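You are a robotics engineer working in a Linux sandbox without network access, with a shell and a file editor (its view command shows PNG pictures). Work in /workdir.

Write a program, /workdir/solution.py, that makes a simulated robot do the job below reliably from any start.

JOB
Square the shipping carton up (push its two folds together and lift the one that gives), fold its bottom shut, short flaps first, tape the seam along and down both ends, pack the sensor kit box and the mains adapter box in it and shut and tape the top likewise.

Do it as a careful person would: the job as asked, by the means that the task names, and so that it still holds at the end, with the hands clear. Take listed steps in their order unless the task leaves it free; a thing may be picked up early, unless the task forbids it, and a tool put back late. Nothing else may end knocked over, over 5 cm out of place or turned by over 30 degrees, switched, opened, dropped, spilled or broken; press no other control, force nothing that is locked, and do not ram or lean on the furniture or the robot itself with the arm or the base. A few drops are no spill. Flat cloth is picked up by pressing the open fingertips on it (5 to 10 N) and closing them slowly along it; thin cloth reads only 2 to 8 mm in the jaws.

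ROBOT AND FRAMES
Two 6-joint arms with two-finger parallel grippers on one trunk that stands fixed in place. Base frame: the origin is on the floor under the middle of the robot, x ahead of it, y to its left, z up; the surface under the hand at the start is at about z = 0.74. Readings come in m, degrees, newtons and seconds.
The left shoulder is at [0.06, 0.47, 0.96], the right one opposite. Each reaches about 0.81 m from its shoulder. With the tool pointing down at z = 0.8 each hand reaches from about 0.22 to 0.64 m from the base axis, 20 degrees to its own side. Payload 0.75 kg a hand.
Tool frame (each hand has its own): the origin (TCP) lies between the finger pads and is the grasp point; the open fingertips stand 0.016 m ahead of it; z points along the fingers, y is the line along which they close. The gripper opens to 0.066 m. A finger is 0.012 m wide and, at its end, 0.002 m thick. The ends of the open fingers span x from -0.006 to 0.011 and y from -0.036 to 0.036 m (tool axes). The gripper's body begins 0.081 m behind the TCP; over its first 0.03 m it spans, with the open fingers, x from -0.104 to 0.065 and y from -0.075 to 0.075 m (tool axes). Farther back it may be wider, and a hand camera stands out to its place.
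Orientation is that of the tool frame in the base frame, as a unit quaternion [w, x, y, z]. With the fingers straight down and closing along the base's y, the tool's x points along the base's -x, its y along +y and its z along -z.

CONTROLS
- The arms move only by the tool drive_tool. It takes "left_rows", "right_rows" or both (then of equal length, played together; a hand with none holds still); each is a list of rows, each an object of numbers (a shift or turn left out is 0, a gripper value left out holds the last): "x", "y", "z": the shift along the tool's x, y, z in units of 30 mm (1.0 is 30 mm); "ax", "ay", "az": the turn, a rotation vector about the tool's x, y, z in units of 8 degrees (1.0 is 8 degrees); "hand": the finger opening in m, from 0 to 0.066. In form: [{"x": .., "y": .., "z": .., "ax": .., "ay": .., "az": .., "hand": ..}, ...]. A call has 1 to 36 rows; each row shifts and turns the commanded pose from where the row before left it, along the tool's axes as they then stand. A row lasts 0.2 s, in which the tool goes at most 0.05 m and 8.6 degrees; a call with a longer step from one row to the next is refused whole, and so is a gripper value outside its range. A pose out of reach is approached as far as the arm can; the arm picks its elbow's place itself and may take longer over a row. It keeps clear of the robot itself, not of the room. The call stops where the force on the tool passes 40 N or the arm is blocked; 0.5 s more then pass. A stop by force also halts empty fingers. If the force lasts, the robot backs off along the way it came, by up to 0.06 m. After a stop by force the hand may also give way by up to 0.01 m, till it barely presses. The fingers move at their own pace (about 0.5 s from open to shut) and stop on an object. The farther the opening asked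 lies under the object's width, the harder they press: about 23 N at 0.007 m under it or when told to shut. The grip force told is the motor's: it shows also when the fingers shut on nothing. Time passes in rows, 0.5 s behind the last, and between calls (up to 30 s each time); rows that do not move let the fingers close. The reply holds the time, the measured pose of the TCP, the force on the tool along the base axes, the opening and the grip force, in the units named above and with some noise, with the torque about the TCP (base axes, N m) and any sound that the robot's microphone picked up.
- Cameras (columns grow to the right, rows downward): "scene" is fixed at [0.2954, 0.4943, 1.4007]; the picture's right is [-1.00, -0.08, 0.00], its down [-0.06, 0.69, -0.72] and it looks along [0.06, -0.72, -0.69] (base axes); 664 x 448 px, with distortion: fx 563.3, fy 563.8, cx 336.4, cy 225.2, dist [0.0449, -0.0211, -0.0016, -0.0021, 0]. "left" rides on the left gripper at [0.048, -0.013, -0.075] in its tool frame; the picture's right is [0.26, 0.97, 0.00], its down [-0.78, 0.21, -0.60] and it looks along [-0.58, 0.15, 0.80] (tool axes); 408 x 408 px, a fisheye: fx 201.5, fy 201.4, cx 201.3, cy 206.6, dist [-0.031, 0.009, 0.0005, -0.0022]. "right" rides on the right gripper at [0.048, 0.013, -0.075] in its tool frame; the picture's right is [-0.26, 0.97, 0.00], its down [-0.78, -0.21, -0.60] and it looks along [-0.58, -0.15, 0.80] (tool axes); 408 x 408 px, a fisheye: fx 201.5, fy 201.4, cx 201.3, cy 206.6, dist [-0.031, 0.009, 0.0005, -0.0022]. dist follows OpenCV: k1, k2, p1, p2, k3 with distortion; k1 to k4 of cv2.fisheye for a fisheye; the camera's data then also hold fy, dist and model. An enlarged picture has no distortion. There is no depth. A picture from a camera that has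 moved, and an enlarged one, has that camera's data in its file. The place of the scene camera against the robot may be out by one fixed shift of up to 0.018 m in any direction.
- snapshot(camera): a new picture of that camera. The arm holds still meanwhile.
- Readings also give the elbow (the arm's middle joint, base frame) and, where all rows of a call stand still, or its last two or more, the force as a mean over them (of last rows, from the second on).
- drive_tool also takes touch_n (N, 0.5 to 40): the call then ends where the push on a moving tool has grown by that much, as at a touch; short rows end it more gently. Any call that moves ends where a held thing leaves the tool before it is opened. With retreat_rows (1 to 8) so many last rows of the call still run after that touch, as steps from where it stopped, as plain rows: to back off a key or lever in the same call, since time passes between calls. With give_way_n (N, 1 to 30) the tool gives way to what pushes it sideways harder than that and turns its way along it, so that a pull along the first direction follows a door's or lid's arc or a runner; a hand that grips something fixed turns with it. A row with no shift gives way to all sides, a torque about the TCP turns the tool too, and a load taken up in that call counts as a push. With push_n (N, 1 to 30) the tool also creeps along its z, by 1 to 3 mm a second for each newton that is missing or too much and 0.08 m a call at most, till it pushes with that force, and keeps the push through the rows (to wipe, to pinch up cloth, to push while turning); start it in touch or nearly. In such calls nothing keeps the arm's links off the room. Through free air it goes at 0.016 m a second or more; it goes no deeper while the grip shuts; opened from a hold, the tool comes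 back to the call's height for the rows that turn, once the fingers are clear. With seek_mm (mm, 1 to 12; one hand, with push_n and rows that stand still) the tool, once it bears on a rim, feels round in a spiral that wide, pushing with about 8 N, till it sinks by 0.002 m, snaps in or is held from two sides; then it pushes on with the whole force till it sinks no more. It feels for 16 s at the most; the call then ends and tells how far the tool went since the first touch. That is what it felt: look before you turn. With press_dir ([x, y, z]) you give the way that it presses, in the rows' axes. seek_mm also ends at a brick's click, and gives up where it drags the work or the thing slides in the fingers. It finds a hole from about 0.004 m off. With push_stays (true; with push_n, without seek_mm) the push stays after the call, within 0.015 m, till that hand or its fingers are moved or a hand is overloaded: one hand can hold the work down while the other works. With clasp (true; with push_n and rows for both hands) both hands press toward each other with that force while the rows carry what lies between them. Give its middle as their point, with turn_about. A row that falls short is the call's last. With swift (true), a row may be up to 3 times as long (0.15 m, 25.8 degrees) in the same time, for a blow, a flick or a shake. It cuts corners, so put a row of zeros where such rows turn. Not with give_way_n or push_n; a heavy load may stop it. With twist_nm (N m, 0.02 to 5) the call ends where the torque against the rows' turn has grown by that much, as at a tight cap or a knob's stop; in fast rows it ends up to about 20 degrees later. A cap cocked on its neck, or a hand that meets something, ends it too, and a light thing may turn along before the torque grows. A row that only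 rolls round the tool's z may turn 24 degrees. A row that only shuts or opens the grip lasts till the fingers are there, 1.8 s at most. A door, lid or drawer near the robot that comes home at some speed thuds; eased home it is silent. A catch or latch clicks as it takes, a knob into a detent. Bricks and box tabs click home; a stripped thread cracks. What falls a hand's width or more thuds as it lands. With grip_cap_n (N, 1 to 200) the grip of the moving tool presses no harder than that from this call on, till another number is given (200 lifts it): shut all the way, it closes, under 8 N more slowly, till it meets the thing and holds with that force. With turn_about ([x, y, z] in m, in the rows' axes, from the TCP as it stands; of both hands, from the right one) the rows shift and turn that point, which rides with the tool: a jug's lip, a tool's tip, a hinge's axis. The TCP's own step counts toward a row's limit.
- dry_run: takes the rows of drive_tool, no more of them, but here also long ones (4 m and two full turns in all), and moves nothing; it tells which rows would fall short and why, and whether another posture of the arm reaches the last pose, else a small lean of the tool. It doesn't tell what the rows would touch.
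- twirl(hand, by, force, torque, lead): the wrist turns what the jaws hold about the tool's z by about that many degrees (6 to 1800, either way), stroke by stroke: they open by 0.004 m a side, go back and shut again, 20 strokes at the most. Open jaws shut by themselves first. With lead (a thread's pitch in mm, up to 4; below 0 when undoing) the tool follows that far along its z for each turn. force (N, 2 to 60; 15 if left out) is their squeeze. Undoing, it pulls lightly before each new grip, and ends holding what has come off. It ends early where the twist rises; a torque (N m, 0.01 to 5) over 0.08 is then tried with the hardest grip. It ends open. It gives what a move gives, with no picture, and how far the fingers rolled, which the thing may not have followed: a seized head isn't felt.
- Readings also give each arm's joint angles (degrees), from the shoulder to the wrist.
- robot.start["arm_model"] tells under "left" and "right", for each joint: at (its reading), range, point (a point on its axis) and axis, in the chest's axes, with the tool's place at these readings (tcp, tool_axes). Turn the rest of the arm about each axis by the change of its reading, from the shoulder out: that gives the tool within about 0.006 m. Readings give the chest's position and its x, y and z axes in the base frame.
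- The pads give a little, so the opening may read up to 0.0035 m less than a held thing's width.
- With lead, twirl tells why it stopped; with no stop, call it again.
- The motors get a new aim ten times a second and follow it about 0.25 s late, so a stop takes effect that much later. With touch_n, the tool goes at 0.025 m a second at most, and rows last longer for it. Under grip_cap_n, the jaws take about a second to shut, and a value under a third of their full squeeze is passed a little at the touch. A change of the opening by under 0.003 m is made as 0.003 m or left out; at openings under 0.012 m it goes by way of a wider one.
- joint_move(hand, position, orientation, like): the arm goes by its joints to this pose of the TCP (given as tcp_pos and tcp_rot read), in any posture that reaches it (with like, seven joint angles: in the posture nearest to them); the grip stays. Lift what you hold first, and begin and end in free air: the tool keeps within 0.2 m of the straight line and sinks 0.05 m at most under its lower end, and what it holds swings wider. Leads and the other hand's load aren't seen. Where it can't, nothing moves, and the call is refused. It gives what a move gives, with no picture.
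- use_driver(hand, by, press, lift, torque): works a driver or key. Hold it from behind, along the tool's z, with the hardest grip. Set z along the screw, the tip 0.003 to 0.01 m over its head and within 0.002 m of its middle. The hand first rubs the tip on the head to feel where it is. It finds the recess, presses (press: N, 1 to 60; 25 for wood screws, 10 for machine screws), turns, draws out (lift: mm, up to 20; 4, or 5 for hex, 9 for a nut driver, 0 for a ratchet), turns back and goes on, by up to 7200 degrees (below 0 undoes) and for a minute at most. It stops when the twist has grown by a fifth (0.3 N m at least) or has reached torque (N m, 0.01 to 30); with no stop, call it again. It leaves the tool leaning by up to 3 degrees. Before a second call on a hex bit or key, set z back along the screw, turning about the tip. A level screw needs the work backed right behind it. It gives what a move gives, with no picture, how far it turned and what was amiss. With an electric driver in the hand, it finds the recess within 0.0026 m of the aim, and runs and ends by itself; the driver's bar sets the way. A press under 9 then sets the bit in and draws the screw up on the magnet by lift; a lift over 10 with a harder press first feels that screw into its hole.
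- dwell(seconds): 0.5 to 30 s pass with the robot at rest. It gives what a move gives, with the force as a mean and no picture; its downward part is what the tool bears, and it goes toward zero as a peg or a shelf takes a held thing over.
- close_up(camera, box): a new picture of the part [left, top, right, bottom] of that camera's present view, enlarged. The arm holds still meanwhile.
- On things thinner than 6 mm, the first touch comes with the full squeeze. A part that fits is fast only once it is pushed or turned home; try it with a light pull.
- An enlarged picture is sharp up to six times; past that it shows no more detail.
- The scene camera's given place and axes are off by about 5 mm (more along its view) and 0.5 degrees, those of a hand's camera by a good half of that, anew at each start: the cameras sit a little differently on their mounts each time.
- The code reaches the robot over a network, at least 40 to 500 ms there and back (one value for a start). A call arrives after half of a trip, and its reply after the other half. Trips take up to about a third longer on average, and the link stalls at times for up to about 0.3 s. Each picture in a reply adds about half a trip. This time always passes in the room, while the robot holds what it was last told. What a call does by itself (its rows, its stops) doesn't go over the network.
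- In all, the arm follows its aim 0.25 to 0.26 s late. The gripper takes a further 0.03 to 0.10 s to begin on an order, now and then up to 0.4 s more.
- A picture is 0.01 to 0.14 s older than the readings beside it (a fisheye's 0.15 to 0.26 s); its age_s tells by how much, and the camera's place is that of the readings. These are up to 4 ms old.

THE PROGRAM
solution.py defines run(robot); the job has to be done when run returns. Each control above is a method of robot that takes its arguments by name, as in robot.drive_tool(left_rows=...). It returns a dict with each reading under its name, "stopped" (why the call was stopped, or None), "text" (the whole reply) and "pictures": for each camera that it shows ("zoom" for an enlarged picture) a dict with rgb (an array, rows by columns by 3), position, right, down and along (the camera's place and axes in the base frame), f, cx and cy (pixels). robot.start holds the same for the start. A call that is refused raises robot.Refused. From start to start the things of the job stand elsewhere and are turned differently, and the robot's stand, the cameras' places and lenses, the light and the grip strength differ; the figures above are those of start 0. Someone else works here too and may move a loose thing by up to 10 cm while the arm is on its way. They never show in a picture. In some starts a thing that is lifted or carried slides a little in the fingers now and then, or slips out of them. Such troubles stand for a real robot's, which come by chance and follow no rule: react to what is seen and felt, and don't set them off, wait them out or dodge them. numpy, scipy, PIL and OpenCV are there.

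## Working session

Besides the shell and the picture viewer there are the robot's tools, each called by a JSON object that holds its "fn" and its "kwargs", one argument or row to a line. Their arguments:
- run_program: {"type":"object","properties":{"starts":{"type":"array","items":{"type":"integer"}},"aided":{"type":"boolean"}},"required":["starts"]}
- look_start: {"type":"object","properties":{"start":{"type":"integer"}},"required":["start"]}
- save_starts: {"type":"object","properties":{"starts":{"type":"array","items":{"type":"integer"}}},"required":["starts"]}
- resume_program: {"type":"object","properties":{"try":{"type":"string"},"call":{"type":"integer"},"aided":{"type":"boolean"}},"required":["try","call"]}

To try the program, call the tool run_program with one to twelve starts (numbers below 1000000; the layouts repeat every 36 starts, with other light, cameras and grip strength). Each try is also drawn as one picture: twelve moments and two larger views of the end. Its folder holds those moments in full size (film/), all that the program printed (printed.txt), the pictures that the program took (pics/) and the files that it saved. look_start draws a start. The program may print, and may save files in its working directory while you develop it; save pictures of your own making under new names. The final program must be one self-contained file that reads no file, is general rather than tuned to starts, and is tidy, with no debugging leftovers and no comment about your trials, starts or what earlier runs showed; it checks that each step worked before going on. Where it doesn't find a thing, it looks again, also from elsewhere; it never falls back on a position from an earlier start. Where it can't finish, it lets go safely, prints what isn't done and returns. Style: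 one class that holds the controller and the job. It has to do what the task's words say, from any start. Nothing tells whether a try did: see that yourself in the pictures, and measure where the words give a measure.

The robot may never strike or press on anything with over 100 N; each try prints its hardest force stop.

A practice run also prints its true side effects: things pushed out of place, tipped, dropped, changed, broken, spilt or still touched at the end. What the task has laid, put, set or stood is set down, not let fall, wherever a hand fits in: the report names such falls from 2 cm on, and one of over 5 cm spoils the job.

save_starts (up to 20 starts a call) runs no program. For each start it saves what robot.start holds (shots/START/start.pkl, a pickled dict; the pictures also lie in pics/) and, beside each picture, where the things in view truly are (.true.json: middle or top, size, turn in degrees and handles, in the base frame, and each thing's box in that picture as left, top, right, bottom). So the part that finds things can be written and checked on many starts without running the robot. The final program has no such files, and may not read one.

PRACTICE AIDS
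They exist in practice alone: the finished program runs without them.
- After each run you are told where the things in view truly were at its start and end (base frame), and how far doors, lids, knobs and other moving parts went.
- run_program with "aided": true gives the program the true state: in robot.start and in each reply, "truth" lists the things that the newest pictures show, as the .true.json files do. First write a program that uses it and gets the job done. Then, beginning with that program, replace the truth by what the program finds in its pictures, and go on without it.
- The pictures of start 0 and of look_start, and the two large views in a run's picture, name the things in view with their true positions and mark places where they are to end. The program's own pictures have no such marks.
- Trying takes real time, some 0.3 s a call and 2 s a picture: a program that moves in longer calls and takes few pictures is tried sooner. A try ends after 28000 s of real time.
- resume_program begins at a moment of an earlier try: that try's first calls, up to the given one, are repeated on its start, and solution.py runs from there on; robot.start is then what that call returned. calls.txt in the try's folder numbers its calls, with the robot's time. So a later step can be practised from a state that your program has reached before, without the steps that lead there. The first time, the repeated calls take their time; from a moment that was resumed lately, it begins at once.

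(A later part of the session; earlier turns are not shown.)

{"fn": "run_program", "kwargs": {
  "starts": [19,28,4,10,11,15,27,16,18,0],
  "aided": true
}}

```text
start 19: the program ran to its end; ended at 544 s after 384 calls; force stops 0; side effects: pk node is still touched; pk adapter is still touched; picture: runs/107_start19/film.png
truly, at the start (base frame, m): shipping carton middle [0.425, 0.035, 0.742], turned -90.0 degrees; sensor kit box middle [0.455, 0.224, 0.76], turned -77.0 degrees; shipping carton inside top [0.381, 0.035, 0.818], turned -90.0 degrees; mains adapter box middle [0.364, 0.238, 0.76], turned -67.0 degrees; shipping carton back bottom flap middle [0.337, -0.115, 0.751], turned to 0.0 degrees (shut 90.0, open 0.0); shipping carton front bottom flap middle [0.337, 0.035, 0.742], turned to 0.0 degrees (shut 90.0, open 0.0); shipping carton left bottom flap middle [0.341, 0.065, 0.748], turned to 0.0 degrees (shut 90.0, open 0.0); blue patch plug middle [0.472, 0.396, 0.746], turned -90.0 degrees; black patch plug middle [0.472, 0.452, 0.746], turned -90.0 degrees; blue patch plug middle [0.472, 0.348, 0.746], turned -90.0 degrees; blue patch lead middle [0.363, 0.372, 0.743]; shipping carton right bottom flap middle [0.341, -0.145, 0.744], turned to -0.0 degrees (shut 90.0, open 0.0); black patch lead middle [0.363, 0.476, 0.743]; black patch plug middle [0.472, 0.5, 0.746], turned -90.0 degrees; shipping carton back wall middle [0.426, -0.115, 0.751], turned to 178.0 degrees (shut 90.0, open 0.0); shipping carton left wall middle [0.425, 0.065, 0.748], turned to 2.0 degrees (shut 90.0, open 0.0)
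truly, at the end (base frame, m): shipping carton middle [0.479, 0.109, 0.742], turned -98.0 degrees; sensor kit box middle [0.105, -0.042, 0.853], turned -90.0 degrees; shipping carton inside top [0.434, 0.115, 0.818], turned -98.0 degrees; mains adapter box middle [0.106, 0.09, 0.853], turned -150.0 degrees; blue patch lead middle [0.363, 0.372, 0.743]; black patch lead middle [0.363, 0.476, 0.743]; blue patch plug middle [0.472, 0.348, 0.746], turned -90.0 degrees; blue patch plug middle [0.472, 0.396, 0.746], turned -90.0 degrees; red tape gun middle [0.484, -0.355, 0.769], turned 8.0 degrees; black patch plug middle [0.472, 0.452, 0.746], turned -90.0 degrees; fuse pack middle [0.319, -0.572, 0.757], turned 178.0 degrees; black patch plug middle [0.472, 0.5, 0.746], turned -90.0 degrees; green patch lead middle [0.363, 0.58, 0.743]; shipping carton left bottom flap middle [0.398, 0.15, 0.748], turned to 0.3 degrees (shut 90.0, open 0.0); green patch plug middle [0.472, 0.556, 0.746], turned -90.0 degrees; earthing block middle [0.317, -0.635, 0.759], turned -94.0 degrees
truly, parts that move: shipping carton back bottom flap turns from 90 (shut) to 0 (open) degrees: 0 at the start, 0 to 0.5 on the way, 0.4 at the end; shipping carton front bottom flap turns from 90 (shut) to 0 (open) degrees: 0 at the start, 0 to 0.3 on the way, 0.1 at the end; shipping carton left bottom flap turns from 90 (shut) to 0 (open) degrees: 0 at the start, 0 to 0.5 on the way, 0.3 at the end; shipping carton right bottom flap turns from 90 (shut) to 0 (open) degrees: -0 at the start, -0 to 0.3 on the way, 0 at the end; shipping carton back wall turns from 90 (shut) to 0 (open) degrees: 178 at the start, 178 to 178 on the way, 178 at the end; shipping carton left wall turns from 90 (shut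) to 0 (open) degrees: 2 at the start, 2 to 2 on the way, 2 at the end; shipping carton right wall turns from 90 (shut) to 0 (open) degrees: 2 at the start, 2 to 2 on the way, 2 at the end; shipping carton left top flap turns from 90 (shut) to 0 (open) degrees: 0 at the start, 0 to 0 on the way, 0 at the end

start 28: the program ran to its end; ended at 349 s after 298 calls; force stops 0; side effects: pk node is still touched; pk adapter is still touched; picture: runs/107_start28/film.png
truly, at the start (base frame, m): shipping carton middle [0.425, 0.035, 0.742], turned -90.0 degrees; sensor kit box middle [0.585, 0.25, 0.76], turned 30.0 degrees; shipping carton inside top [0.381, 0.035, 0.818], turned -90.0 degrees; mains adapter box middle [0.407, 0.242, 0.76], turned -161.0 degrees; shipping carton back bottom flap middle [0.337, -0.115, 0.751], turned to 0.0 degrees (shut 90.0, open 0.0); shipping carton back wall middle [0.425, -0.115, 0.751], turned to 178.0 degrees (shut 90.0, open 0.0); shipping carton front bottom flap middle [0.337, 0.035, 0.742], turned to 0.0 degrees (shut 90.0, open 0.0); blue patch lead middle [0.363, 0.372, 0.743]; shipping carton left bottom flap middle [0.341, 0.065, 0.748], turned to 0.0 degrees (shut 90.0, open 0.0); blue patch plug middle [0.472, 0.348, 0.746], turned -90.0 degrees; shipping carton left wall middle [0.426, 0.065, 0.748], turned to 2.0 degrees (shut 90.0, open 0.0); blue patch plug middle [0.472, 0.396, 0.746], turned -90.0 degrees; shipping carton back top flap middle [0.514, -0.115, 0.751], turned to 0.0 degrees (shut 90.0, open 0.0); black patch plug middle [0.472, 0.452, 0.746], turned -90.0 degrees; black patch lead middle [0.363, 0.476, 0.743]; shipping carton front top flap middle [0.514, 0.035, 0.742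], turned to 0.0 degrees (shut 90.0, open 0.0)
truly, at the end (base frame, m): sensor kit box middle [0.098, -0.049, 0.853], turned -61.0 degrees; shipping carton inside top [0.462, 0.222, 0.818], turned -118.0 degrees; mains adapter box middle [0.101, 0.082, 0.853], turned 180.0 degrees; blue patch lead middle [0.364, 0.374, 0.743]; black patch lead middle [0.363, 0.476, 0.743]; shipping carton left bottom flap middle [0.44, 0.268, 0.748], turned to 0.0 degrees (shut 90.0, open 0.0); red tape gun middle [0.484, -0.355, 0.769], turned 8.0 degrees; blue patch plug middle [0.475, 0.357, 0.746], turned -89.0 degrees; blue patch plug middle [0.472, 0.396, 0.746], turned -90.0 degrees; shipping carton front bottom flap middle [0.423, 0.243, 0.742], turned to 0.1 degrees (shut 90.0, open 0.0); fuse pack middle [0.319, -0.572, 0.757], turned 178.0 degrees; black patch plug middle [0.472, 0.452, 0.746], turned -90.0 degrees; black patch plug middle [0.472, 0.5, 0.746], turned -90.0 degrees; green patch lead middle [0.363, 0.58, 0.743]; shipping carton back bottom flap middle [0.352, 0.111, 0.751], turned to 0.0 degrees (shut 90.0, open 0.0); shipping carton left wall middle [0.515, 0.228, 0.748], turned to 2.0 degrees (shut 90.0, open 0.0)
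truly, parts that move: shipping carton back bottom flap turns from 90 (shut) to 0 (open) degrees: 0 at the start, 0 to 0 on the way, 0 at the end; shipping carton back wall turns from 90 (shut) to 0 (open) degrees: 178 at the start, 178 to 178 on the way, 178 at the end; shipping carton front bottom flap turns from 90 (shut) to 0 (open) degrees: 0 at the start, 0 to 0.1 on the way, 0.1 at the end; shipping carton left bottom flap turns from 90 (shut) to 0 (open) degrees: 0 at the start, 0 to 0 on the way, 0 at the end; shipping carton left wall turns from 90 (shut) to 0 (open) degrees: 2 at the start, 2 to 2 on the way, 2 at the end; shipping carton back top flap turns from 90 (shut) to 0 (open) degrees: 0 at the start, 0 to 0 on the way, 0 at the end; shipping carton front top flap turns from 90 (shut) to 0 (open) degrees: 0 at the start, 0 to 0 on the way, 0 at the end; shipping carton right bottom flap turns from 90 (shut) to 0 (open) degrees: -0 at the start, -0 to -0 on the way, -0 at the end

start 4: the program ran to its end; ended at 857 s after 438 calls; force stops 0; side effects: pk node is still touched; pk adapter is still touched; picture: runs/107_start4/film.png
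truly, at the start (base frame, m): shipping carton middle [0.423, -0.111, 0.742], turned -53.0 degrees; sensor kit box middle [0.372, 0.152, 0.76], turned 2.0 degrees; shipping carton inside top [0.387, -0.138, 0.818], turned -53.0 degrees; mains adapter box middle [0.318, 0.075, 0.76], turned 9.0 degrees; shipping carton left bottom flap middle [0.337, -0.138, 0.748], turned to 0.0 degrees (shut 90.0, open 0.0); shipping carton front bottom flap middle [0.352, -0.164, 0.742], turned to 0.0 degrees (shut 90.0, open 0.0); shipping carton left wall middle [0.405, -0.087, 0.748], turned to 2.0 degrees (shut 90.0, open 0.0); shipping carton back bottom flap middle [0.441, -0.285, 0.751], turned to 0.0 degrees (shut 90.0, open 0.0); shipping carton back wall middle [0.512, -0.232, 0.751], turned to 178.0 degrees (shut 90.0, open 0.0); shipping carton left top flap middle [0.473, -0.037, 0.748], turned to 0.0 degrees (shut 90.0, open 0.0); shipping carton front top flap middle [0.494, -0.058, 0.742], turned to 0.0 degrees (shut 90.0, open 0.0); shipping carton back top flap middle [0.584, -0.179, 0.751], turned to 0.0 degrees (shut 90.0, open 0.0); blue patch lead middle [0.363, 0.222, 0.743]; blue patch plug middle [0.472, 0.198, 0.746], turned -90.0 degrees; blue patch plug middle [0.472, 0.246, 0.746], turned -90.0 degrees; black patch lead middle [0.363, 0.326, 0.743]
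truly, at the end (base frame, m): shipping carton middle [0.45, -0.003, 0.792], turned -91.0 degrees; sensor kit box middle [0.096, 0.078, 0.853], turned 0.0 degrees; shipping carton inside top [0.373, -0.001, 0.748], turned -91.0 degrees; mains adapter box middle [0.095, -0.052, 0.853], turned -30.0 degrees; shipping carton right top flap middle [0.371, -0.11, 0.877], turned to 1.4 degrees (shut 90.0, open 0.0); shipping carton left top flap middle [0.375, 0.102, 0.877], turned to 1.4 degrees (shut 90.0, open 0.0); shipping carton back top flap middle [0.297, -0.006, 0.881], turned to 1.0 degrees (shut 90.0, open 0.0); shipping carton right wall middle [0.37, -0.111, 0.792], turned to 87.5 degrees (shut 90.0, open 0.0); shipping carton front top flap middle [0.45, -0.003, 0.881], turned to -0.6 degrees (shut 90.0, open 0.0); shipping carton left wall middle [0.375, 0.103, 0.792], turned to 87.5 degrees (shut 90.0, open 0.0); shipping carton back wall middle [0.296, -0.006, 0.792], turned to 92.5 degrees (shut 90.0, open 0.0); shipping carton right bottom flap middle [0.37, -0.073, 0.746], turned to 89.8 degrees (shut 90.0, open 0.0); blue patch lead middle [0.363, 0.222, 0.743]; shipping carton left bottom flap middle [0.376, 0.064, 0.746], turned to 89.8 degrees (shut 90.0, open 0.0); blue patch plug middle [0.472, 0.198, 0.746], turned -90.0 degrees; black patch lead middle [0.363, 0.326, 0.743]
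truly, parts that move: shipping carton left bottom flap turns from 90 (shut) to 0 (open) degrees: 0 at the start, 0 to 172 on the way, 89.8 at the end; shipping carton front bottom flap turns from 90 (shut) to 0 (open) degrees: 0 at the start, -1.5 to 90.4 on the way, 90.1 at the end; shipping carton left wall turns from 90 (shut) to 0 (open) degrees: 2 at the start, 2 to 128 on the way, 87.5 at the end; shipping carton back bottom flap turns from 90 (shut) to 0 (open) degrees: 0 at the start, -1.5 to 90.4 on the way, 90 at the end; shipping carton back wall turns from 90 (shut) to 0 (open) degrees: 178 at the start, 52 to 178 on the way, 92.5 at the end; shipping carton left top flap turns from 90 (shut) to 0 (open) degrees: 0 at the start, 0 to 11.5 on the way, 1.4 at the end; shipping carton front top flap turns from 90 (shut) to 0 (open) degrees: 0 at the start, -2.7 to 3 on the way, -0.6 at the end; shipping carton back top flap turns from 90 (shut) to 0 (open) degrees: 0 at the start, -0.8 to 5.8 on the way, 1 at the end

start 10: the program ran to its end; ended at 917 s after 417 calls; force stops 0; side effects: pk node is still touched; pk adapter is still touched; picture: runs/107_start10/film.png
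truly, at the start (base frame, m): shipping carton middle [0.462, -0.032, 0.742], turned -83.0 degrees; sensor kit box middle [0.616, 0.174, 0.76], turned 36.0 degrees; shipping carton inside top [0.418, -0.037, 0.818], turned -83.0 degrees; mains adapter box middle [0.454, 0.146, 0.76], turned 169.0 degrees; shipping carton left bottom flap middle [0.375, -0.012, 0.748], turned to 0.0 degrees (shut 90.0, open 0.0); shipping carton front bottom flap middle [0.374, -0.042, 0.742], turned to 0.0 degrees (shut 90.0, open 0.0); shipping carton back bottom flap middle [0.392, -0.191, 0.751], turned to 0.0 degrees (shut 90.0, open 0.0); burnt power module middle [0.391, 0.94, 0.749], turned -84.0 degrees; green patch lead middle [0.363, 0.53, 0.743]; shipping carton left wall middle [0.459, -0.002, 0.748], turned to 2.0 degrees (shut 90.0, open 0.0); green patch plug middle [0.472, 0.554, 0.746], turned -90.0 degrees; shipping carton back wall middle [0.48, -0.181, 0.751], turned to 178.0 degrees (shut 90.0, open 0.0); long thumb nut middle [0.39, 1.056, 0.797], turned -90.0 degrees; green patch plug middle [0.472, 0.506, 0.746], turned -90.0 degrees; shipping carton left top flap middle [0.543, 0.008, 0.748], turned to 0.0 degrees (shut 90.0, open 0.0); shipping carton front top flap middle [0.551, -0.022, 0.742], turned to 0.0 degrees (shut 90.0, open 0.0)
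truly, at the end (base frame, m): shipping carton middle [0.444, 0.0, 0.792], turned -91.0 degrees; sensor kit box middle [0.094, -0.048, 0.853], turned -60.0 degrees; mains adapter box middle [0.096, 0.082, 0.853], turned 150.0 degrees; shipping carton right top flap middle [0.365, -0.108, 0.877], turned to 1.4 degrees (shut 90.0, open 0.0); shipping carton left top flap middle [0.369, 0.104, 0.877], turned to 1.4 degrees (shut 90.0, open 0.0); shipping carton back top flap middle [0.291, -0.003, 0.881], turned to 1.0 degrees (shut 90.0, open 0.0); shipping carton front top flap middle [0.444, 0.0, 0.881], turned to 0.6 degrees (shut 90.0, open 0.0); shipping carton right wall middle [0.365, -0.108, 0.792], turned to 87.5 degrees (shut 90.0, open 0.0); shipping carton left wall middle [0.369, 0.105, 0.792], turned to 87.5 degrees (shut 90.0, open 0.0); shipping carton back wall middle [0.29, -0.003, 0.792], turned to 92.5 degrees (shut 90.0, open 0.0); shipping carton right bottom flap middle [0.364, -0.07, 0.747], turned to 91.3 degrees (shut 90.0, open 0.0); shipping carton left bottom flap middle [0.37, 0.067, 0.746], turned to 91.0 degrees (shut 90.0, open 0.0); shipping carton back bottom flap middle [0.329, -0.004, 0.742], turned to 90.0 degrees (shut 90.0, open 0.0); blue patch lead middle [0.363, 0.322, 0.743]; shipping carton front bottom flap middle [0.406, 0.001, 0.742], turned to 90.2 degrees (shut 90.0, open 0.0); blue patch plug middle [0.472, 0.298, 0.746], turned -90.0 degrees
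truly, parts that move: shipping carton left bottom flap turns from 90 (shut) to 0 (open) degrees: 0 at the start, 0 to 172 on the way, 91 at the end; shipping carton front bottom flap turns from 90 (shut) to 0 (open) degrees: 0 at the start, -1.5 to 90.4 on the way, 90.2 at the end; shipping carton back bottom flap turns from 90 (shut) to 0 (open) degrees: 0 at the start, -1.5 to 90.4 on the way, 90 at the end; shipping carton left wall turns from 90 (shut) to 0 (open) degrees: 2 at the start, 2 to 128.9 on the way, 87.5 at the end; shipping carton back wall turns from 90 (shut) to 0 (open) degrees: 178 at the start, 51.1 to 178 on the way, 92.5 at the end; shipping carton left top flap turns from 90 (shut) to 0 (open) degrees: 0 at the start, 0 to 7.3 on the way, 1.4 at the end; shipping carton front top flap turns from 90 (shut) to 0 (open) degrees: 0 at the start, -2.2 to 2.1 on the way, 0.6 at the end; shipping carton back top flap turns from 90 (shut) to 0 (open) degrees: 0 at the start, -1.1 to 4.5 on the way, 1 at the end

start 11: the program ran to its end; ended at 291 s after 162 calls; force stops 2, the hardest at 41 N; side effects: rg blue lead b was pushed out of place; rg blue lead a was pushed out of place; rg blue lead was pushed out of place; pk node is still touched; pk adapter is still touched; picture: runs/107_start11/film.png
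truly, at the start (base frame, m): shipping carton middle [0.403, -0.12, 0.742], turned -67.0 degrees; sensor kit box middle [0.574, 0.022, 0.76], turned 119.0 degrees; shipping carton inside top [0.362, -0.138, 0.818], turned -67.0 degrees; mains adapter box middle [0.346, 0.149, 0.76], turned -57.0 degrees; shipping carton back bottom flap middle [0.38, -0.293, 0.751], turned to 0.0 degrees (shut 90.0, open 0.0); shipping carton back wall middle [0.462, -0.258, 0.751], turned to 178.0 degrees (shut 90.0, open 0.0); shipping carton right bottom flap middle [0.395, -0.319, 0.744], turned to -0.0 degrees (shut 90.0, open 0.0); shipping carton right wall middle [0.474, -0.286, 0.744], turned to 2.0 degrees (shut 90.0, open 0.0); shipping carton front bottom flap middle [0.322, -0.155, 0.742], turned to 0.0 degrees (shut 90.0, open 0.0); shipping carton left wall middle [0.392, -0.093, 0.748], turned to 2.0 degrees (shut 90.0, open 0.0); blue patch plug middle [0.422, 0.248, 0.746], turned -90.0 degrees; shipping carton back top flap middle [0.544, -0.224, 0.751], turned to 0.0 degrees (shut 90.0, open 0.0); shipping carton left bottom flap middle [0.314, -0.126, 0.748], turned to 0.0 degrees (shut 90.0, open 0.0); shipping carton left top flap middle [0.47, -0.059, 0.748], turned to 0.0 degrees (shut 90.0, open 0.0); shipping carton right top flap middle [0.552, -0.253, 0.744], turned to -0.0 degrees (shut 90.0, open 0.0); blue patch lead middle [0.313, 0.272, 0.743]
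truly, at the end (base frame, m): sensor kit box middle [0.106, -0.045, 0.853], turned 31.0 degrees; shipping carton inside top [0.281, 0.405, 0.825], turned -91.0 degrees; mains adapter box middle [0.105, 0.084, 0.853], turned -60.0 degrees; shipping carton left wall middle [0.33, 0.437, 0.761], turned to 4.4 degrees (shut 90.0, open 0.0); shipping carton front bottom flap middle [0.241, 0.409, 0.747], turned to 1.3 degrees (shut 90.0, open 0.0); shipping carton back wall middle [0.326, 0.257, 0.76], turned to 175.6 degrees (shut 90.0, open 0.0); shipping carton left bottom flap middle [0.245, 0.439, 0.758], turned to -0.9 degrees (shut 90.0, open 0.0); shipping carton back bottom flap middle [0.237, 0.259, 0.756], turned to -0.7 degrees (shut 90.0, open 0.0); shipping carton front top flap middle [0.418, 0.405, 0.756], turned to 1.6 degrees (shut 90.0, open 0.0); shipping carton left top flap middle [0.415, 0.435, 0.766], turned to -1.3 degrees (shut 90.0, open 0.0); shipping carton right wall middle [0.326, 0.227, 0.749], turned to 4.4 degrees (shut 90.0, open 0.0); shipping carton back top flap middle [0.414, 0.255, 0.765], turned to -1.4 degrees (shut 90.0, open 0.0); shipping carton right bottom flap middle [0.241, 0.229, 0.746], turned to 1.0 degrees (shut 90.0, open 0.0); shipping carton right top flap middle [0.41, 0.225, 0.755], turned to 1.8 degrees (shut 90.0, open 0.0); blue patch lead middle [0.35, 0.173, 0.744]; blue patch plug middle [0.465, 0.11, 0.746], turned -103.0 degrees
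truly, parts that move: shipping carton back bottom flap turns from 90 (shut) to 0 (open) degrees: 0 at the start, -1.8 to 0 on the way, -0.7 at the end; shipping carton back wall turns from 90 (shut) to 0 (open) degrees: 178 at the start, 146.4 to 178 on the way, 175.6 at the end; shipping carton right bottom flap turns from 90 (shut) to 0 (open) degrees: -0 at the start, -0 to 1.3 on the way, 1 at the end; shipping carton right wall turns from 90 (shut) to 0 (open) degrees: 2 at the start, 2 to 33.6 on the way, 4.4 at the end; shipping carton front bottom flap turns from 90 (shut) to 0 (open) degrees: 0 at the start, 0 to 1.3 on the way, 1.3 at the end; shipping carton left wall turns from 90 (shut) to 0 (open) degrees: 2 at the start, 2 to 33.6 on the way, 4.4 at the end; shipping carton back top flap turns from 90 (shut) to 0 (open) degrees: 0 at the start, -3.6 to 1.5 on the way, -1.4 at the end; shipping carton left bottom flap turns from 90 (shut) to 0 (open) degrees: 0 at the start, -0.9 to 0 on the way, -0.9 at the end

start 15: the program ran to its end; ended at 864 s after 434 calls; force stops 0; side effects: pk node is still touched; pk adapter is still touched; picture: runs/107_start15/film.png
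truly, at the start (base frame, m): shipping carton middle [0.442, -0.112, 0.742], turned -56.0 degrees; sensor kit box middle [0.389, 0.086, 0.76], turned 147.0 degrees; shipping carton inside top [0.405, -0.137, 0.818], turned -56.0 degrees; mains adapter box middle [0.588, 0.082, 0.76], turned 89.0 degrees; shipping carton left bottom flap middle [0.355, -0.134, 0.748], turned to 0.0 degrees (shut 90.0, open 0.0); shipping carton front bottom flap middle [0.368, -0.161, 0.742], turned to 0.0 degrees (shut 90.0, open 0.0); shipping carton back bottom flap middle [0.452, -0.286, 0.751], turned to 0.0 degrees (shut 90.0, open 0.0); shipping carton left wall middle [0.425, -0.087, 0.748], turned to 2.0 degrees (shut 90.0, open 0.0); shipping carton back wall middle [0.526, -0.236, 0.751], turned to 178.0 degrees (shut 90.0, open 0.0); burnt power module middle [0.39, 0.84, 0.749], turned -84.0 degrees; shipping carton left top flap middle [0.496, -0.039, 0.748], turned to 0.0 degrees (shut 90.0, open 0.0); shipping carton front top flap middle [0.516, -0.062, 0.742], turned to 0.0 degrees (shut 90.0, open 0.0); shipping carton back top flap middle [0.599, -0.186, 0.751], turned to 0.0 degrees (shut 90.0, open 0.0); long thumb nut middle [0.39, 0.956, 0.797], turned -90.0 degrees; red tape gun middle [0.444, -0.476, 0.769], turned 16.0 degrees; green patch plug middle [0.472, 0.454, 0.746], turned -90.0 degrees
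truly, at the end (base frame, m): shipping carton middle [0.45, 0.008, 0.792], turned -90.0 degrees; sensor kit box middle [0.099, 0.084, 0.853], turned 120.0 degrees; mains adapter box middle [0.1, -0.045, 0.853], turned 1.0 degrees; shipping carton left top flap middle [0.373, 0.11, 0.877], turned to 1.3 degrees (shut 90.0, open 0.0); shipping carton right top flap middle [0.374, -0.102, 0.877], turned to 1.4 degrees (shut 90.0, open 0.0); shipping carton back top flap middle [0.297, 0.0, 0.881], turned to 1.0 degrees (shut 90.0, open 0.0); shipping carton front top flap middle [0.451, 0.008, 0.881], turned to -0.4 degrees (shut 90.0, open 0.0); shipping carton left wall middle [0.372, 0.111, 0.792], turned to 87.5 degrees (shut 90.0, open 0.0); shipping carton right wall middle [0.374, -0.103, 0.792], turned to 87.5 degrees (shut 90.0, open 0.0); shipping carton back wall middle [0.297, 0.0, 0.792], turned to 92.5 degrees (shut 90.0, open 0.0); blue patch lead middle [0.363, 0.222, 0.743]; shipping carton right bottom flap middle [0.373, -0.065, 0.747], turned to 92.1 degrees (shut 90.0, open 0.0); shipping carton left bottom flap middle [0.374, 0.073, 0.747], turned to 91.8 degrees (shut 90.0, open 0.0); shipping carton back bottom flap middle [0.335, 0.0, 0.742], turned to 90.0 degrees (shut 90.0, open 0.0); black patch lead middle [0.363, 0.326, 0.743]; blue patch plug middle [0.472, 0.198, 0.746], turned -90.0 degrees
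truly, parts that move: shipping carton left bottom flap turns from 90 (shut) to 0 (open) degrees: 0 at the start, 0 to 172 on the way, 91.8 at the end; shipping carton front bottom flap turns from 90 (shut) to 0 (open) degrees: 0 at the start, -1.5 to 90.5 on the way, 90.2 at the end; shipping carton back bottom flap turns from 90 (shut) to 0 (open) degrees: 0 at the start, -1.5 to 90.5 on the way, 90 at the end; shipping carton left wall turns from 90 (shut) to 0 (open) degrees: 2 at the start, 2 to 128.4 on the way, 87.5 at the end; shipping carton back wall turns from 90 (shut) to 0 (open) degrees: 178 at the start, 51.6 to 178 on the way, 92.5 at the end; shipping carton left top flap turns from 90 (shut) to 0 (open) degrees: 0 at the start, 0 to 10.3 on the way, 1.3 at the end; shipping carton front top flap turns from 90 (shut) to 0 (open) degrees: 0 at the start, -2.7 to 2 on the way, -0.4 at the end; shipping carton back top flap turns from 90 (shut) to 0 (open) degrees: 0 at the start, -0.9 to 5 on the way, 1 at the end

start 27: the program ran to its end; ended at 972 s after 499 calls; force stops 0; side effects: pk node is still touched; pk adapter is still touched; picture: runs/107_start27/film.png
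truly, at the start (base frame, m): shipping carton middle [0.466, 0.049, 0.742], turned -93.0 degrees; sensor kit box middle [0.597, 0.203, 0.76], turned 45.0 degrees; shipping carton inside top [0.422, 0.052, 0.818], turned -93.0 degrees; mains adapter box middle [0.469, 0.222, 0.76], turned -69.0 degrees; shipping carton back bottom flap middle [0.368, -0.095, 0.751], turned to 0.0 degrees (shut 90.0, open 0.0); blue patch lead middle [0.413, 0.322, 0.743]; shipping carton right bottom flap middle [0.371, -0.125, 0.744], turned to -0.0 degrees (shut 90.0, open 0.0); blue patch plug middle [0.522, 0.298, 0.746], turned -90.0 degrees; blue patch plug middle [0.522, 0.346, 0.746], turned -90.0 degrees; black patch lead middle [0.413, 0.426, 0.743]; shipping carton front bottom flap middle [0.378, 0.055, 0.742], turned to 0.0 degrees (shut 90.0, open 0.0); black patch plug middle [0.522, 0.402, 0.746], turned -90.0 degrees; shipping carton back wall middle [0.457, -0.101, 0.751], turned to 178.0 degrees (shut 90.0, open 0.0); shipping carton left bottom flap middle [0.383, 0.084, 0.748], turned to 0.0 degrees (shut 90.0, open 0.0); shipping carton right wall middle [0.455, -0.131, 0.744], turned to 2.0 degrees (shut 90.0, open 0.0); black patch plug middle [0.522, 0.45, 0.746], turned -90.0 degrees
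truly, at the end (base frame, m): shipping carton middle [0.323, -0.205, 0.866], turned -52.0 degrees; sensor kit box middle [0.101, -0.045, 0.853], turned -61.0 degrees; shipping carton inside top [0.384, -0.158, 0.911], turned -52.0 degrees; mains adapter box middle [0.101, 0.085, 0.853], turned -90.0 degrees; shipping carton left bottom flap middle [0.343, -0.107, 0.911], turned to 94.0 degrees (shut 90.0, open 0.0); shipping carton right bottom flap middle [0.429, -0.214, 0.91], turned to 94.2 degrees (shut 90.0, open 0.0); shipping carton left wall middle [0.321, -0.076, 0.866], turned to 87.4 degrees (shut 90.0, open 0.0); shipping carton front bottom flap middle [0.354, -0.182, 0.917], turned to 90.1 degrees (shut 90.0, open 0.0); shipping carton right wall middle [0.452, -0.245, 0.866], turned to 87.4 degrees (shut 90.0, open 0.0); shipping carton back bottom flap middle [0.418, -0.14, 0.917], turned to 90.4 degrees (shut 90.0, open 0.0); shipping carton left top flap middle [0.321, -0.076, 0.782], turned to 0.0 degrees (shut 90.0, open 0.0); shipping carton right top flap middle [0.451, -0.245, 0.782], turned to 0.0 degrees (shut 90.0, open 0.0); shipping carton front top flap middle [0.324, -0.205, 0.778], turned to 0.8 degrees (shut 90.0, open 0.0); red tape gun middle [0.547, -0.41, 0.769], turned -12.0 degrees; fuse pack middle [0.369, -0.622, 0.757], turned 178.0 degrees
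truly, parts that move: shipping carton back bottom flap turns from 90 (shut) to 0 (open) degrees: 0 at the start, -1.5 to 90.4 on the way, 90.4 at the end; shipping carton right bottom flap turns from 90 (shut) to 0 (open) degrees: -0 at the start, -0 to 172 on the way, 94.2 at the end; shipping carton front bottom flap turns from 90 (shut) to 0 (open) degrees: 0 at the start, -1.5 to 90.4 on the way, 90.1 at the end; shipping carton back wall turns from 90 (shut) to 0 (open) degrees: 178 at the start, 55.4 to 178 on the way, 92.6 at the end; shipping carton left bottom flap turns from 90 (shut) to 0 (open) degrees: 0 at the start, 0 to 172 on the way, 94 at the end; shipping carton right wall turns from 90 (shut) to 0 (open) degrees: 2 at the start, 2 to 124.6 on the way, 87.4 at the end; shipping carton left wall turns from 90 (shut) to 0 (open) degrees: 2 at the start, 2 to 124.6 on the way, 87.4 at the end; shipping carton left top flap turns from 90 (shut) to 0 (open) degrees: 0 at the start, 0 to 0 on the way, 0 at the end

start 16: the program ran to its end; ended at 438 s after 233 calls; force stops 0; side effects: pk node is still touched; pk adapter is still touched; picture: runs/107_start16/film.png
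truly, at the start (base frame, m): shipping carton middle [0.36, -0.047, 0.742], turned -108.0 degrees; sensor kit box middle [0.533, 0.071, 0.76], turned 166.0 degrees; shipping carton inside top [0.318, -0.033, 0.818], turned -108.0 degrees; mains adapter box middle [0.556, 0.17, 0.76], turned -99.0 degrees; shipping carton back wall middle [0.314, -0.189, 0.751], turned to 178.0 degrees (shut 90.0, open 0.0); shipping carton left wall middle [0.37, -0.018, 0.748], turned to 2.0 degrees (shut 90.0, open 0.0); shipping carton back top flap middle [0.398, -0.217, 0.751], turned to 0.0 degrees (shut 90.0, open 0.0); shipping carton back bottom flap middle [0.23, -0.162, 0.751], turned to 0.0 degrees (shut 90.0, open 0.0); shipping carton front top flap middle [0.445, -0.074, 0.742], turned to 0.0 degrees (shut 90.0, open 0.0); shipping carton front bottom flap middle [0.276, -0.019, 0.742], turned to 0.0 degrees (shut 90.0, open 0.0); shipping carton left top flap middle [0.451, -0.045, 0.748], turned to 0.0 degrees (shut 90.0, open 0.0); shipping carton left bottom flap middle [0.289, 0.008, 0.748], turned to 0.0 degrees (shut 90.0, open 0.0); blue patch plug middle [0.372, 0.248, 0.746], turned -90.0 degrees; blue patch plug middle [0.372, 0.296, 0.746], turned -90.0 degrees; blue patch lead middle [0.263, 0.272, 0.743]; black patch plug middle [0.372, 0.352, 0.746], turned -90.0 degrees
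truly, at the end (base frame, m): shipping carton middle [0.361, -0.008, 0.742], turned -98.0 degrees; sensor kit box middle [0.099, 0.084, 0.853], turned 150.0 degrees; shipping carton inside top [0.317, -0.002, 0.818], turned -98.0 degrees; mains adapter box middle [0.099, -0.044, 0.853], turned -120.0 degrees; blue patch plug middle [0.368, 0.223, 0.746], turned -100.0 degrees; shipping carton right wall middle [0.335, -0.187, 0.744], turned to 2.0 degrees (shut 90.0, open 0.0); blue patch plug middle [0.372, 0.296, 0.746], turned -90.0 degrees; shipping carton back wall middle [0.34, -0.157, 0.751], turned to 178.0 degrees (shut 90.0, open 0.0); shipping carton right bottom flap middle [0.251, -0.174, 0.744], turned to 0.1 degrees (shut 90.0, open 0.0); shipping carton right top flap middle [0.419, -0.198, 0.744], turned to 0.1 degrees (shut 90.0, open 0.0); shipping carton back bottom flap middle [0.252, -0.144, 0.751], turned to 0.0 degrees (shut 90.0, open 0.0); shipping carton back top flap middle [0.428, -0.169, 0.751], turned to 0.0 degrees (shut 90.0, open 0.0); blue patch lead middle [0.262, 0.268, 0.743]; red tape gun middle [0.407, -0.387, 0.769], turned 7.0 degrees; shipping carton left wall middle [0.365, 0.022, 0.748], turned to 2.0 degrees (shut 90.0, open 0.0); black patch plug middle [0.372, 0.352, 0.746], turned -90.0 degrees
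truly, parts that move: shipping carton back wall turns from 90 (shut) to 0 (open) degrees: 178 at the start, 178 to 178 on the way, 178 at the end; shipping carton left wall turns from 90 (shut) to 0 (open) degrees: 2 at the start, 2 to 2 on the way, 2 at the end; shipping carton back top flap turns from 90 (shut) to 0 (open) degrees: 0 at the start, 0 to 0 on the way, 0 at the end; shipping carton back bottom flap turns from 90 (shut) to 0 (open) degrees: 0 at the start, 0 to 0 on the way, 0 at the end; shipping carton front top flap turns from 90 (shut) to 0 (open) degrees: 0 at the start, 0 to 0.1 on the way, 0.1 at the end; shipping carton front bottom flap turns from 90 (shut) to 0 (open) degrees: 0 at the start, 0 to 0.1 on the way, 0.1 at the end; shipping carton left top flap turns from 90 (shut) to 0 (open) degrees: 0 at the start, 0 to 0 on the way, -0 at the end; shipping carton left bottom flap turns from 90 (shut) to 0 (open) degrees: 0 at the start, 0 to 0.1 on the way, 0.1 at the end

start 18: the program ran to its end; ended at 326 s after 190 calls; force stops 0; side effects: pk carton back is still touched; pk node is still touched; pk adapter is still touched; picture: runs/107_start18/film.png
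truly, at the start (base frame, m): shipping carton middle [0.375, -0.165, 0.742], turned -90.0 degrees; sensor kit box middle [0.591, -0.046, 0.76], turned 163.0 degrees; shipping carton inside top [0.331, -0.165, 0.818], turned -90.0 degrees; mains adapter box middle [0.478, 0.074, 0.76], turned 139.0 degrees; shipping carton back bottom flap middle [0.287, -0.315, 0.751], turned to 0.0 degrees (shut 90.0, open 0.0); shipping carton back wall middle [0.375, -0.315, 0.751], turned to 178.0 degrees (shut 90.0, open 0.0); shipping carton right bottom flap middle [0.291, -0.345, 0.744], turned to -0.0 degrees (shut 90.0, open 0.0); blue patch lead middle [0.313, 0.172, 0.743]; shipping carton right wall middle [0.375, -0.345, 0.744], turned to 2.0 degrees (shut 90.0, open 0.0); shipping carton front bottom flap middle [0.287, -0.165, 0.742], turned to 0.0 degrees (shut 90.0, open 0.0); shipping carton left bottom flap middle [0.291, -0.135, 0.748], turned to 0.0 degrees (shut 90.0, open 0.0); shipping carton left wall middle [0.376, -0.135, 0.748], turned to 2.0 degrees (shut 90.0, open 0.0); blue patch plug middle [0.422, 0.148, 0.746], turned -90.0 degrees; shipping carton back top flap middle [0.464, -0.315, 0.751], turned to 0.0 degrees (shut 90.0, open 0.0); shipping carton right top flap middle [0.46, -0.345, 0.744], turned to -0.0 degrees (shut 90.0, open 0.0); shipping carton front top flap middle [0.464, -0.165, 0.742], turned to 0.0 degrees (shut 90.0, open 0.0)
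truly, at the end (base frame, m): shipping carton middle [0.564, -0.313, 1.043], turned 163.0 degrees; sensor kit box middle [0.099, -0.054, 0.853], turned 149.0 degrees; shipping carton inside top [0.548, -0.365, 1.113], turned 163.0 degrees; mains adapter box middle [0.101, 0.076, 0.853], turned 119.0 degrees; shipping carton back wall middle [0.417, -0.281, 1.049], turned to 176.1 degrees (shut 90.0, open 0.0); shipping carton back top flap middle [0.407, -0.313, 0.967], turned to 0.0 degrees (shut 90.0, open 0.0); shipping carton back bottom flap middle [0.427, -0.249, 1.131], turned to 0.5 degrees (shut 90.0, open 0.0); shipping carton front top flap middle [0.554, -0.345, 0.961], turned to 0.6 degrees (shut 90.0, open 0.0); shipping carton front bottom flap middle [0.574, -0.281, 1.125], turned to 0.1 degrees (shut 90.0, open 0.0); shipping carton left wall middle [0.59, -0.33, 1.046], turned to 3.9 degrees (shut 90.0, open 0.0); shipping carton left top flap middle [0.581, -0.36, 0.968], turned to -0.2 degrees (shut 90.0, open 0.0); shipping carton left bottom flap middle [0.6, -0.299, 1.125], turned to 0.1 degrees (shut 90.0, open 0.0); blue patch plug middle [0.422, 0.148, 0.746], turned -90.0 degrees; blue patch plug middle [0.422, 0.196, 0.746], turned -90.0 degrees; blue patch lead middle [0.313, 0.172, 0.743]; black patch plug middle [0.422, 0.252, 0.746], turned -90.0 degrees
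truly, parts that move: shipping carton back bottom flap turns from 90 (shut) to 0 (open) degrees: 0 at the start, 0 to 0.5 on the way, 0.5 at the end; shipping carton back wall turns from 90 (shut) to 0 (open) degrees: 178 at the start, 174.5 to 178 on the way, 176.1 at the end; shipping carton right bottom flap turns from 90 (shut) to 0 (open) degrees: -0 at the start, -0.1 to 0.2 on the way, -0.1 at the end; shipping carton right wall turns from 90 (shut) to 0 (open) degrees: 2 at the start, 2 to 5.5 on the way, 3.9 at the end; shipping carton front bottom flap turns from 90 (shut) to 0 (open) degrees: 0 at the start, 0 to 0.1 on the way, 0.1 at the end; shipping carton left bottom flap turns from 90 (shut) to 0 (open) degrees: 0 at the start, 0 to 0.4 on the way, 0.1 at the end; shipping carton left wall turns from 90 (shut) to 0 (open) degrees: 2 at the start, 2 to 5.5 on the way, 3.9 at the end; shipping carton back top flap turns from 90 (shut) to 0 (open) degrees: 0 at the start, 0 to 0 on the way, 0 at the end

start 0: the program ran to its end; ended at 290 s after 167 calls; force stops 0; side effects: rg blue lead b was pushed out of place; rg blue lead b is still touched; pk node is still touched; pk adapter is still touched; picture: runs/107_start0/film.png
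truly, at the start (base frame, m): shipping carton middle [0.322, -0.133, 0.742], turned -80.0 degrees; sensor kit box middle [0.477, 0.026, 0.76], turned 50.0 degrees; shipping carton inside top [0.278, -0.141, 0.818], turned -80.0 degrees; mains adapter box middle [0.329, 0.071, 0.76], turned -134.0 degrees; shipping carton back top flap middle [0.435, -0.266, 0.751], turned to 0.0 degrees (shut 90.0, open 0.0); shipping carton back wall middle [0.348, -0.281, 0.751], turned to 178.0 degrees (shut 90.0, open 0.0); shipping carton back bottom flap middle [0.26, -0.296, 0.751], turned to 0.0 degrees (shut 90.0, open 0.0); red tape gun middle [0.502, -0.491, 0.769], turned 17.0 degrees; blue patch lead middle [0.313, 0.172, 0.743]; shipping carton front top flap middle [0.41, -0.118, 0.742], turned to 0.0 degrees (shut 90.0, open 0.0); shipping carton left wall middle [0.317, -0.104, 0.748], turned to 2.0 degrees (shut 90.0, open 0.0); blue patch plug middle [0.422, 0.148, 0.746], turned -90.0 degrees; shipping carton left bottom flap middle [0.233, -0.118, 0.748], turned to 0.0 degrees (shut 90.0, open 0.0); shipping carton left top flap middle [0.401, -0.089, 0.748], turned to 0.0 degrees (shut 90.0, open 0.0); blue patch plug middle [0.422, 0.196, 0.746], turned -90.0 degrees; shipping carton front bottom flap middle [0.235, -0.148, 0.742], turned to 0.0 degrees (shut 90.0, open 0.0)
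truly, at the end (base frame, m): shipping carton middle [0.39, -0.011, 0.742], turned -98.0 degrees; sensor kit box middle [0.108, -0.049, 0.853], turned 60.0 degrees; shipping carton inside top [0.346, -0.005, 0.818], turned -98.0 degrees; mains adapter box middle [0.097, 0.082, 0.853], turned -179.0 degrees; blue patch plug middle [0.425, 0.178, 0.88], turned -92.0 degrees; blue patch lead middle [0.322, 0.183, 0.808]; blue patch plug middle [0.423, 0.203, 0.746], turned -93.0 degrees; black patch plug middle [0.422, 0.252, 0.746], turned -90.0 degrees; shipping carton right wall middle [0.364, -0.19, 0.744], turned to 2.0 degrees (shut 90.0, open 0.0); shipping carton back wall middle [0.368, -0.16, 0.751], turned to 178.0 degrees (shut 90.0, open 0.0); black patch plug middle [0.422, 0.3, 0.746], turned -90.0 degrees; shipping carton right top flap middle [0.448, -0.202, 0.744], turned to 0.1 degrees (shut 90.0, open 0.0); shipping carton right bottom flap middle [0.28, -0.177, 0.744], turned to 0.2 degrees (shut 90.0, open 0.0); black patch lead middle [0.313, 0.276, 0.743]; shipping carton back top flap middle [0.456, -0.173, 0.751], turned to 0.3 degrees (shut 90.0, open 0.0); shipping carton back bottom flap middle [0.28, -0.147, 0.751], turned to 0.0 degrees (shut 90.0, open 0.0)
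truly, parts that move: shipping carton back top flap turns from 90 (shut) to 0 (open) degrees: 0 at the start, 0 to 0.4 on the way, 0.3 at the end; shipping carton back wall turns from 90 (shut) to 0 (open) degrees: 178 at the start, 178 to 178 on the way, 178 at the end; shipping carton back bottom flap turns from 90 (shut) to 0 (open) degrees: 0 at the start, 0 to 0 on the way, 0 at the end; shipping carton front top flap turns from 90 (shut) to 0 (open) degrees: 0 at the start, 0 to 0.2 on the way, 0.2 at the end; shipping carton left wall turns from 90 (shut) to 0 (open) degrees: 2 at the start, 2 to 2 on the way, 2 at the end; shipping carton left bottom flap turns from 90 (shut) to 0 (open) degrees: 0 at the start, 0 to 0 on the way, 0 at the end; shipping carton left top flap turns from 90 (shut) to 0 (open) degrees: 0 at the start, 0 to 0 on the way, 0 at the end; shipping carton front bottom flap turns from 90 (shut) to 0 (open) degrees: 0 at the start, 0 to 0.1 on the way, 0.1 at the end
```

```bash
cd /workdir; cat > tmp/sum.sh <<'E'
#!/bin/bash
for d in runs/$1_*; do echo -n "= ${d#runs/}: "; grep -E "MARK|Could not|GAVE|ALL DONE|Error" $d/log.txt | awk '{ if ($2=="MARK") {if ($3!="parkA" && $3!="survey") printf "%s ", $3; t=$6} else {sub(/Could not [^:]*: /,""); printf "[%s] ", substr($0,1,70)} } END {print t}'; done
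E
chmod +x tmp/sum.sh; tmp/sum.sh 107; grep -hE "^(right|left) " runs/107_start19/log.txt; echo; grep -hE "^(right|left) " runs/107_start28/log.txt
```

```text
= 107_start0: parkK lined [the flat carton doesn't open.] lined [the flat carton doesn't open.] lined [the flat carton doesn't open.] [GAVE UP popped] t=254.8
= 107_start10: parkK lined popped stood short [the near flap didn't go down.] shut1 carried mid laid taped1 [the carton is still upside down.] [the carton is still upside down.] [the carton is still upside down.] [GAVE UP flipped] t=707.7
= 107_start11: parkK lined [can't find the carton.] [stopped in row 6 (left hand): the force on the tool passed its limit a] [stopped in row 6 (left hand): the force on the tool passed its limit a] [GAVE UP popped] t=129.2
= 107_start15: [stopped in row 1 (left hand): the held thing left the tool; the comman] parkK lined popped stood short shut1 carried mid laid taped1 [the carton is still upside down.] [the carton is still upside down.] [the carton is still upside down.] [GAVE UP flipped] t=622.2
= 107_start16: [stopped in row 5 (left hand): the held thing left the tool; the comman] parkK [the flat carton doesn't slide into place.] lined [the flat carton doesn't open.] lined [the flat carton doesn't open.] [GAVE UP popped] t=404.8
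= 107_start18: parkK [can't find the flat carton.] [can't find the flat carton.] [can't find the flat carton.] [GAVE UP popped] t=138.4
= 107_start19: parkK t=127.9
= 107_start27: parkK lined popped stood short shut1 carried mid laid [the tape doesn't lie right.] carried mid laid [the tape doesn't lie right.] carried mid laid [the tape doesn't lie right.] [GAVE UP taped1] t=910.6
= 107_start28: parkK t=105.2
= 107_start4: parkK lined popped stood short [the near flap didn't go down.] [the near flap didn't go down.] shut1 carried mid laid taped1 [the carton is still upside down.] [the carton is still upside down.] [the carton is still upside down.] [GAVE UP flipped] t=651.5
right 89 0 0 5 dz 9 10/13 32/32 12/12 14/15 0/0
right 75 0 0 5 dz 10 8/11 32/32 12/14 15/16 0/0
right 60 0 0 5 dz 13 8/15 35/34 15/16 19/19 1/0
right 45 0 0 -- no hand can reach
right 85 90 0 5 dz 9 10/15 34/35 13/14 15/15 0/1
right 75 90 0 5 dz 8 11/13 36/36 15/16 16/17 0/0
right 62 90 0 5 dz 9 10/15 35/35 15/16 13/13 -0/1
right 50 90 0 -- no hand can reach
right 42 90 0 5 dz 9 0/19 1/38 3/18 2/24 2/16
right 35 90 0 5 dz 17 7/14 32/33 12/13 17/15 -0/5
right 75 0 0.03 5 dz 11 9/12 35/35 15/15 13/13 0/1
right 55 0 0.03 -- a move lies out of reach
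left 89 0 0 5 dz 9 1/10 32/32 12/13 14/15 -0/0
left 75 0 0 5 dz 11 10/13 34/33 14/15 17/18 -0/1
left 60 0 0 5 dz 13 8/16 37/36 16/16 14/14 0/1
left 45 0 0 -- no hand can reach
left 85 90 0 5 dz 9 10/12 34/34 13/14 14/15 0/1
left 75 90 0 5 dz 9 10/12 33/33 15/15 15/16 0/1
left 62 90 0 5 dz 9 11/14 36/36 15/16 15/15 0/0
left 50 90 0 -- no hand can reach
left 42 90 0 -- no hand can reach
left 35 90 0 5 dz 19 6/15 34/34 14/15 9/8 -0/4
left 75 0 0.03 5 dz 11 10/14 34/34 15/15 14/10 0/5
left 55 0 0.03 5 dz 13 8/17 37/36 17/18 12/12 0/2

right 89 0 0 5 dz 4 13/14 34/34 12/15 23/27 12/13
right 75 0 0 5 dz 7 9/12 34/36 11/15 14/19 -0/0
right 60 0 0 5 dz 9 6/15 36/35 11/16 13/13 1/3
right 45 0 0 -- no hand can reach
right 85 90 0 5 dz 5 15/16 35/36 15/16 23/25 14/14
right 75 90 0 5 dz 5 11/14 35/36 8/15 25/27 11/15
right 62 90 0 5 dz 6 7/16 35/35 8/17 15/17 2/1
right 50 90 0 -- no hand can reach
right 42 90 0 -- no hand can reach
right 35 90 0 5 dz 11 8/15 33/34 14/15 8/6 2/9
right 75 0 0.03 5 dz 7 6/15 34/35 10/16 13/17 -1/0
right 55 0 0.03 5 dz 10 7/18 37/37 11/17 13/14 1/3
right 89 0 0 -- no hand can reach
right 75 0 0 -- a move lies out of reach
right 60 0 0 2.5 dz 10 3/17 36/36 7/16 15/21 7/6
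right 45 0 0 -- no hand can reach
right 85 90 0 -- no hand can reach
right 75 90 0 -- no hand can reach
right 62 90 0 2.5 dz 6 13/16 34/35 17/17 22/29 15/17
right 50 90 0 2.5 dz 7 6/18 38/37 8/17 15/21 10/8
right 42 90 0 -- no hand can reach
right 35 90 0 -- no hand can reach
right 75 0 0.03 -- no hand can reach
right 55 0 0.03 2.5 dz 11 6/18 34/37 9/17 8/11 0/3
```

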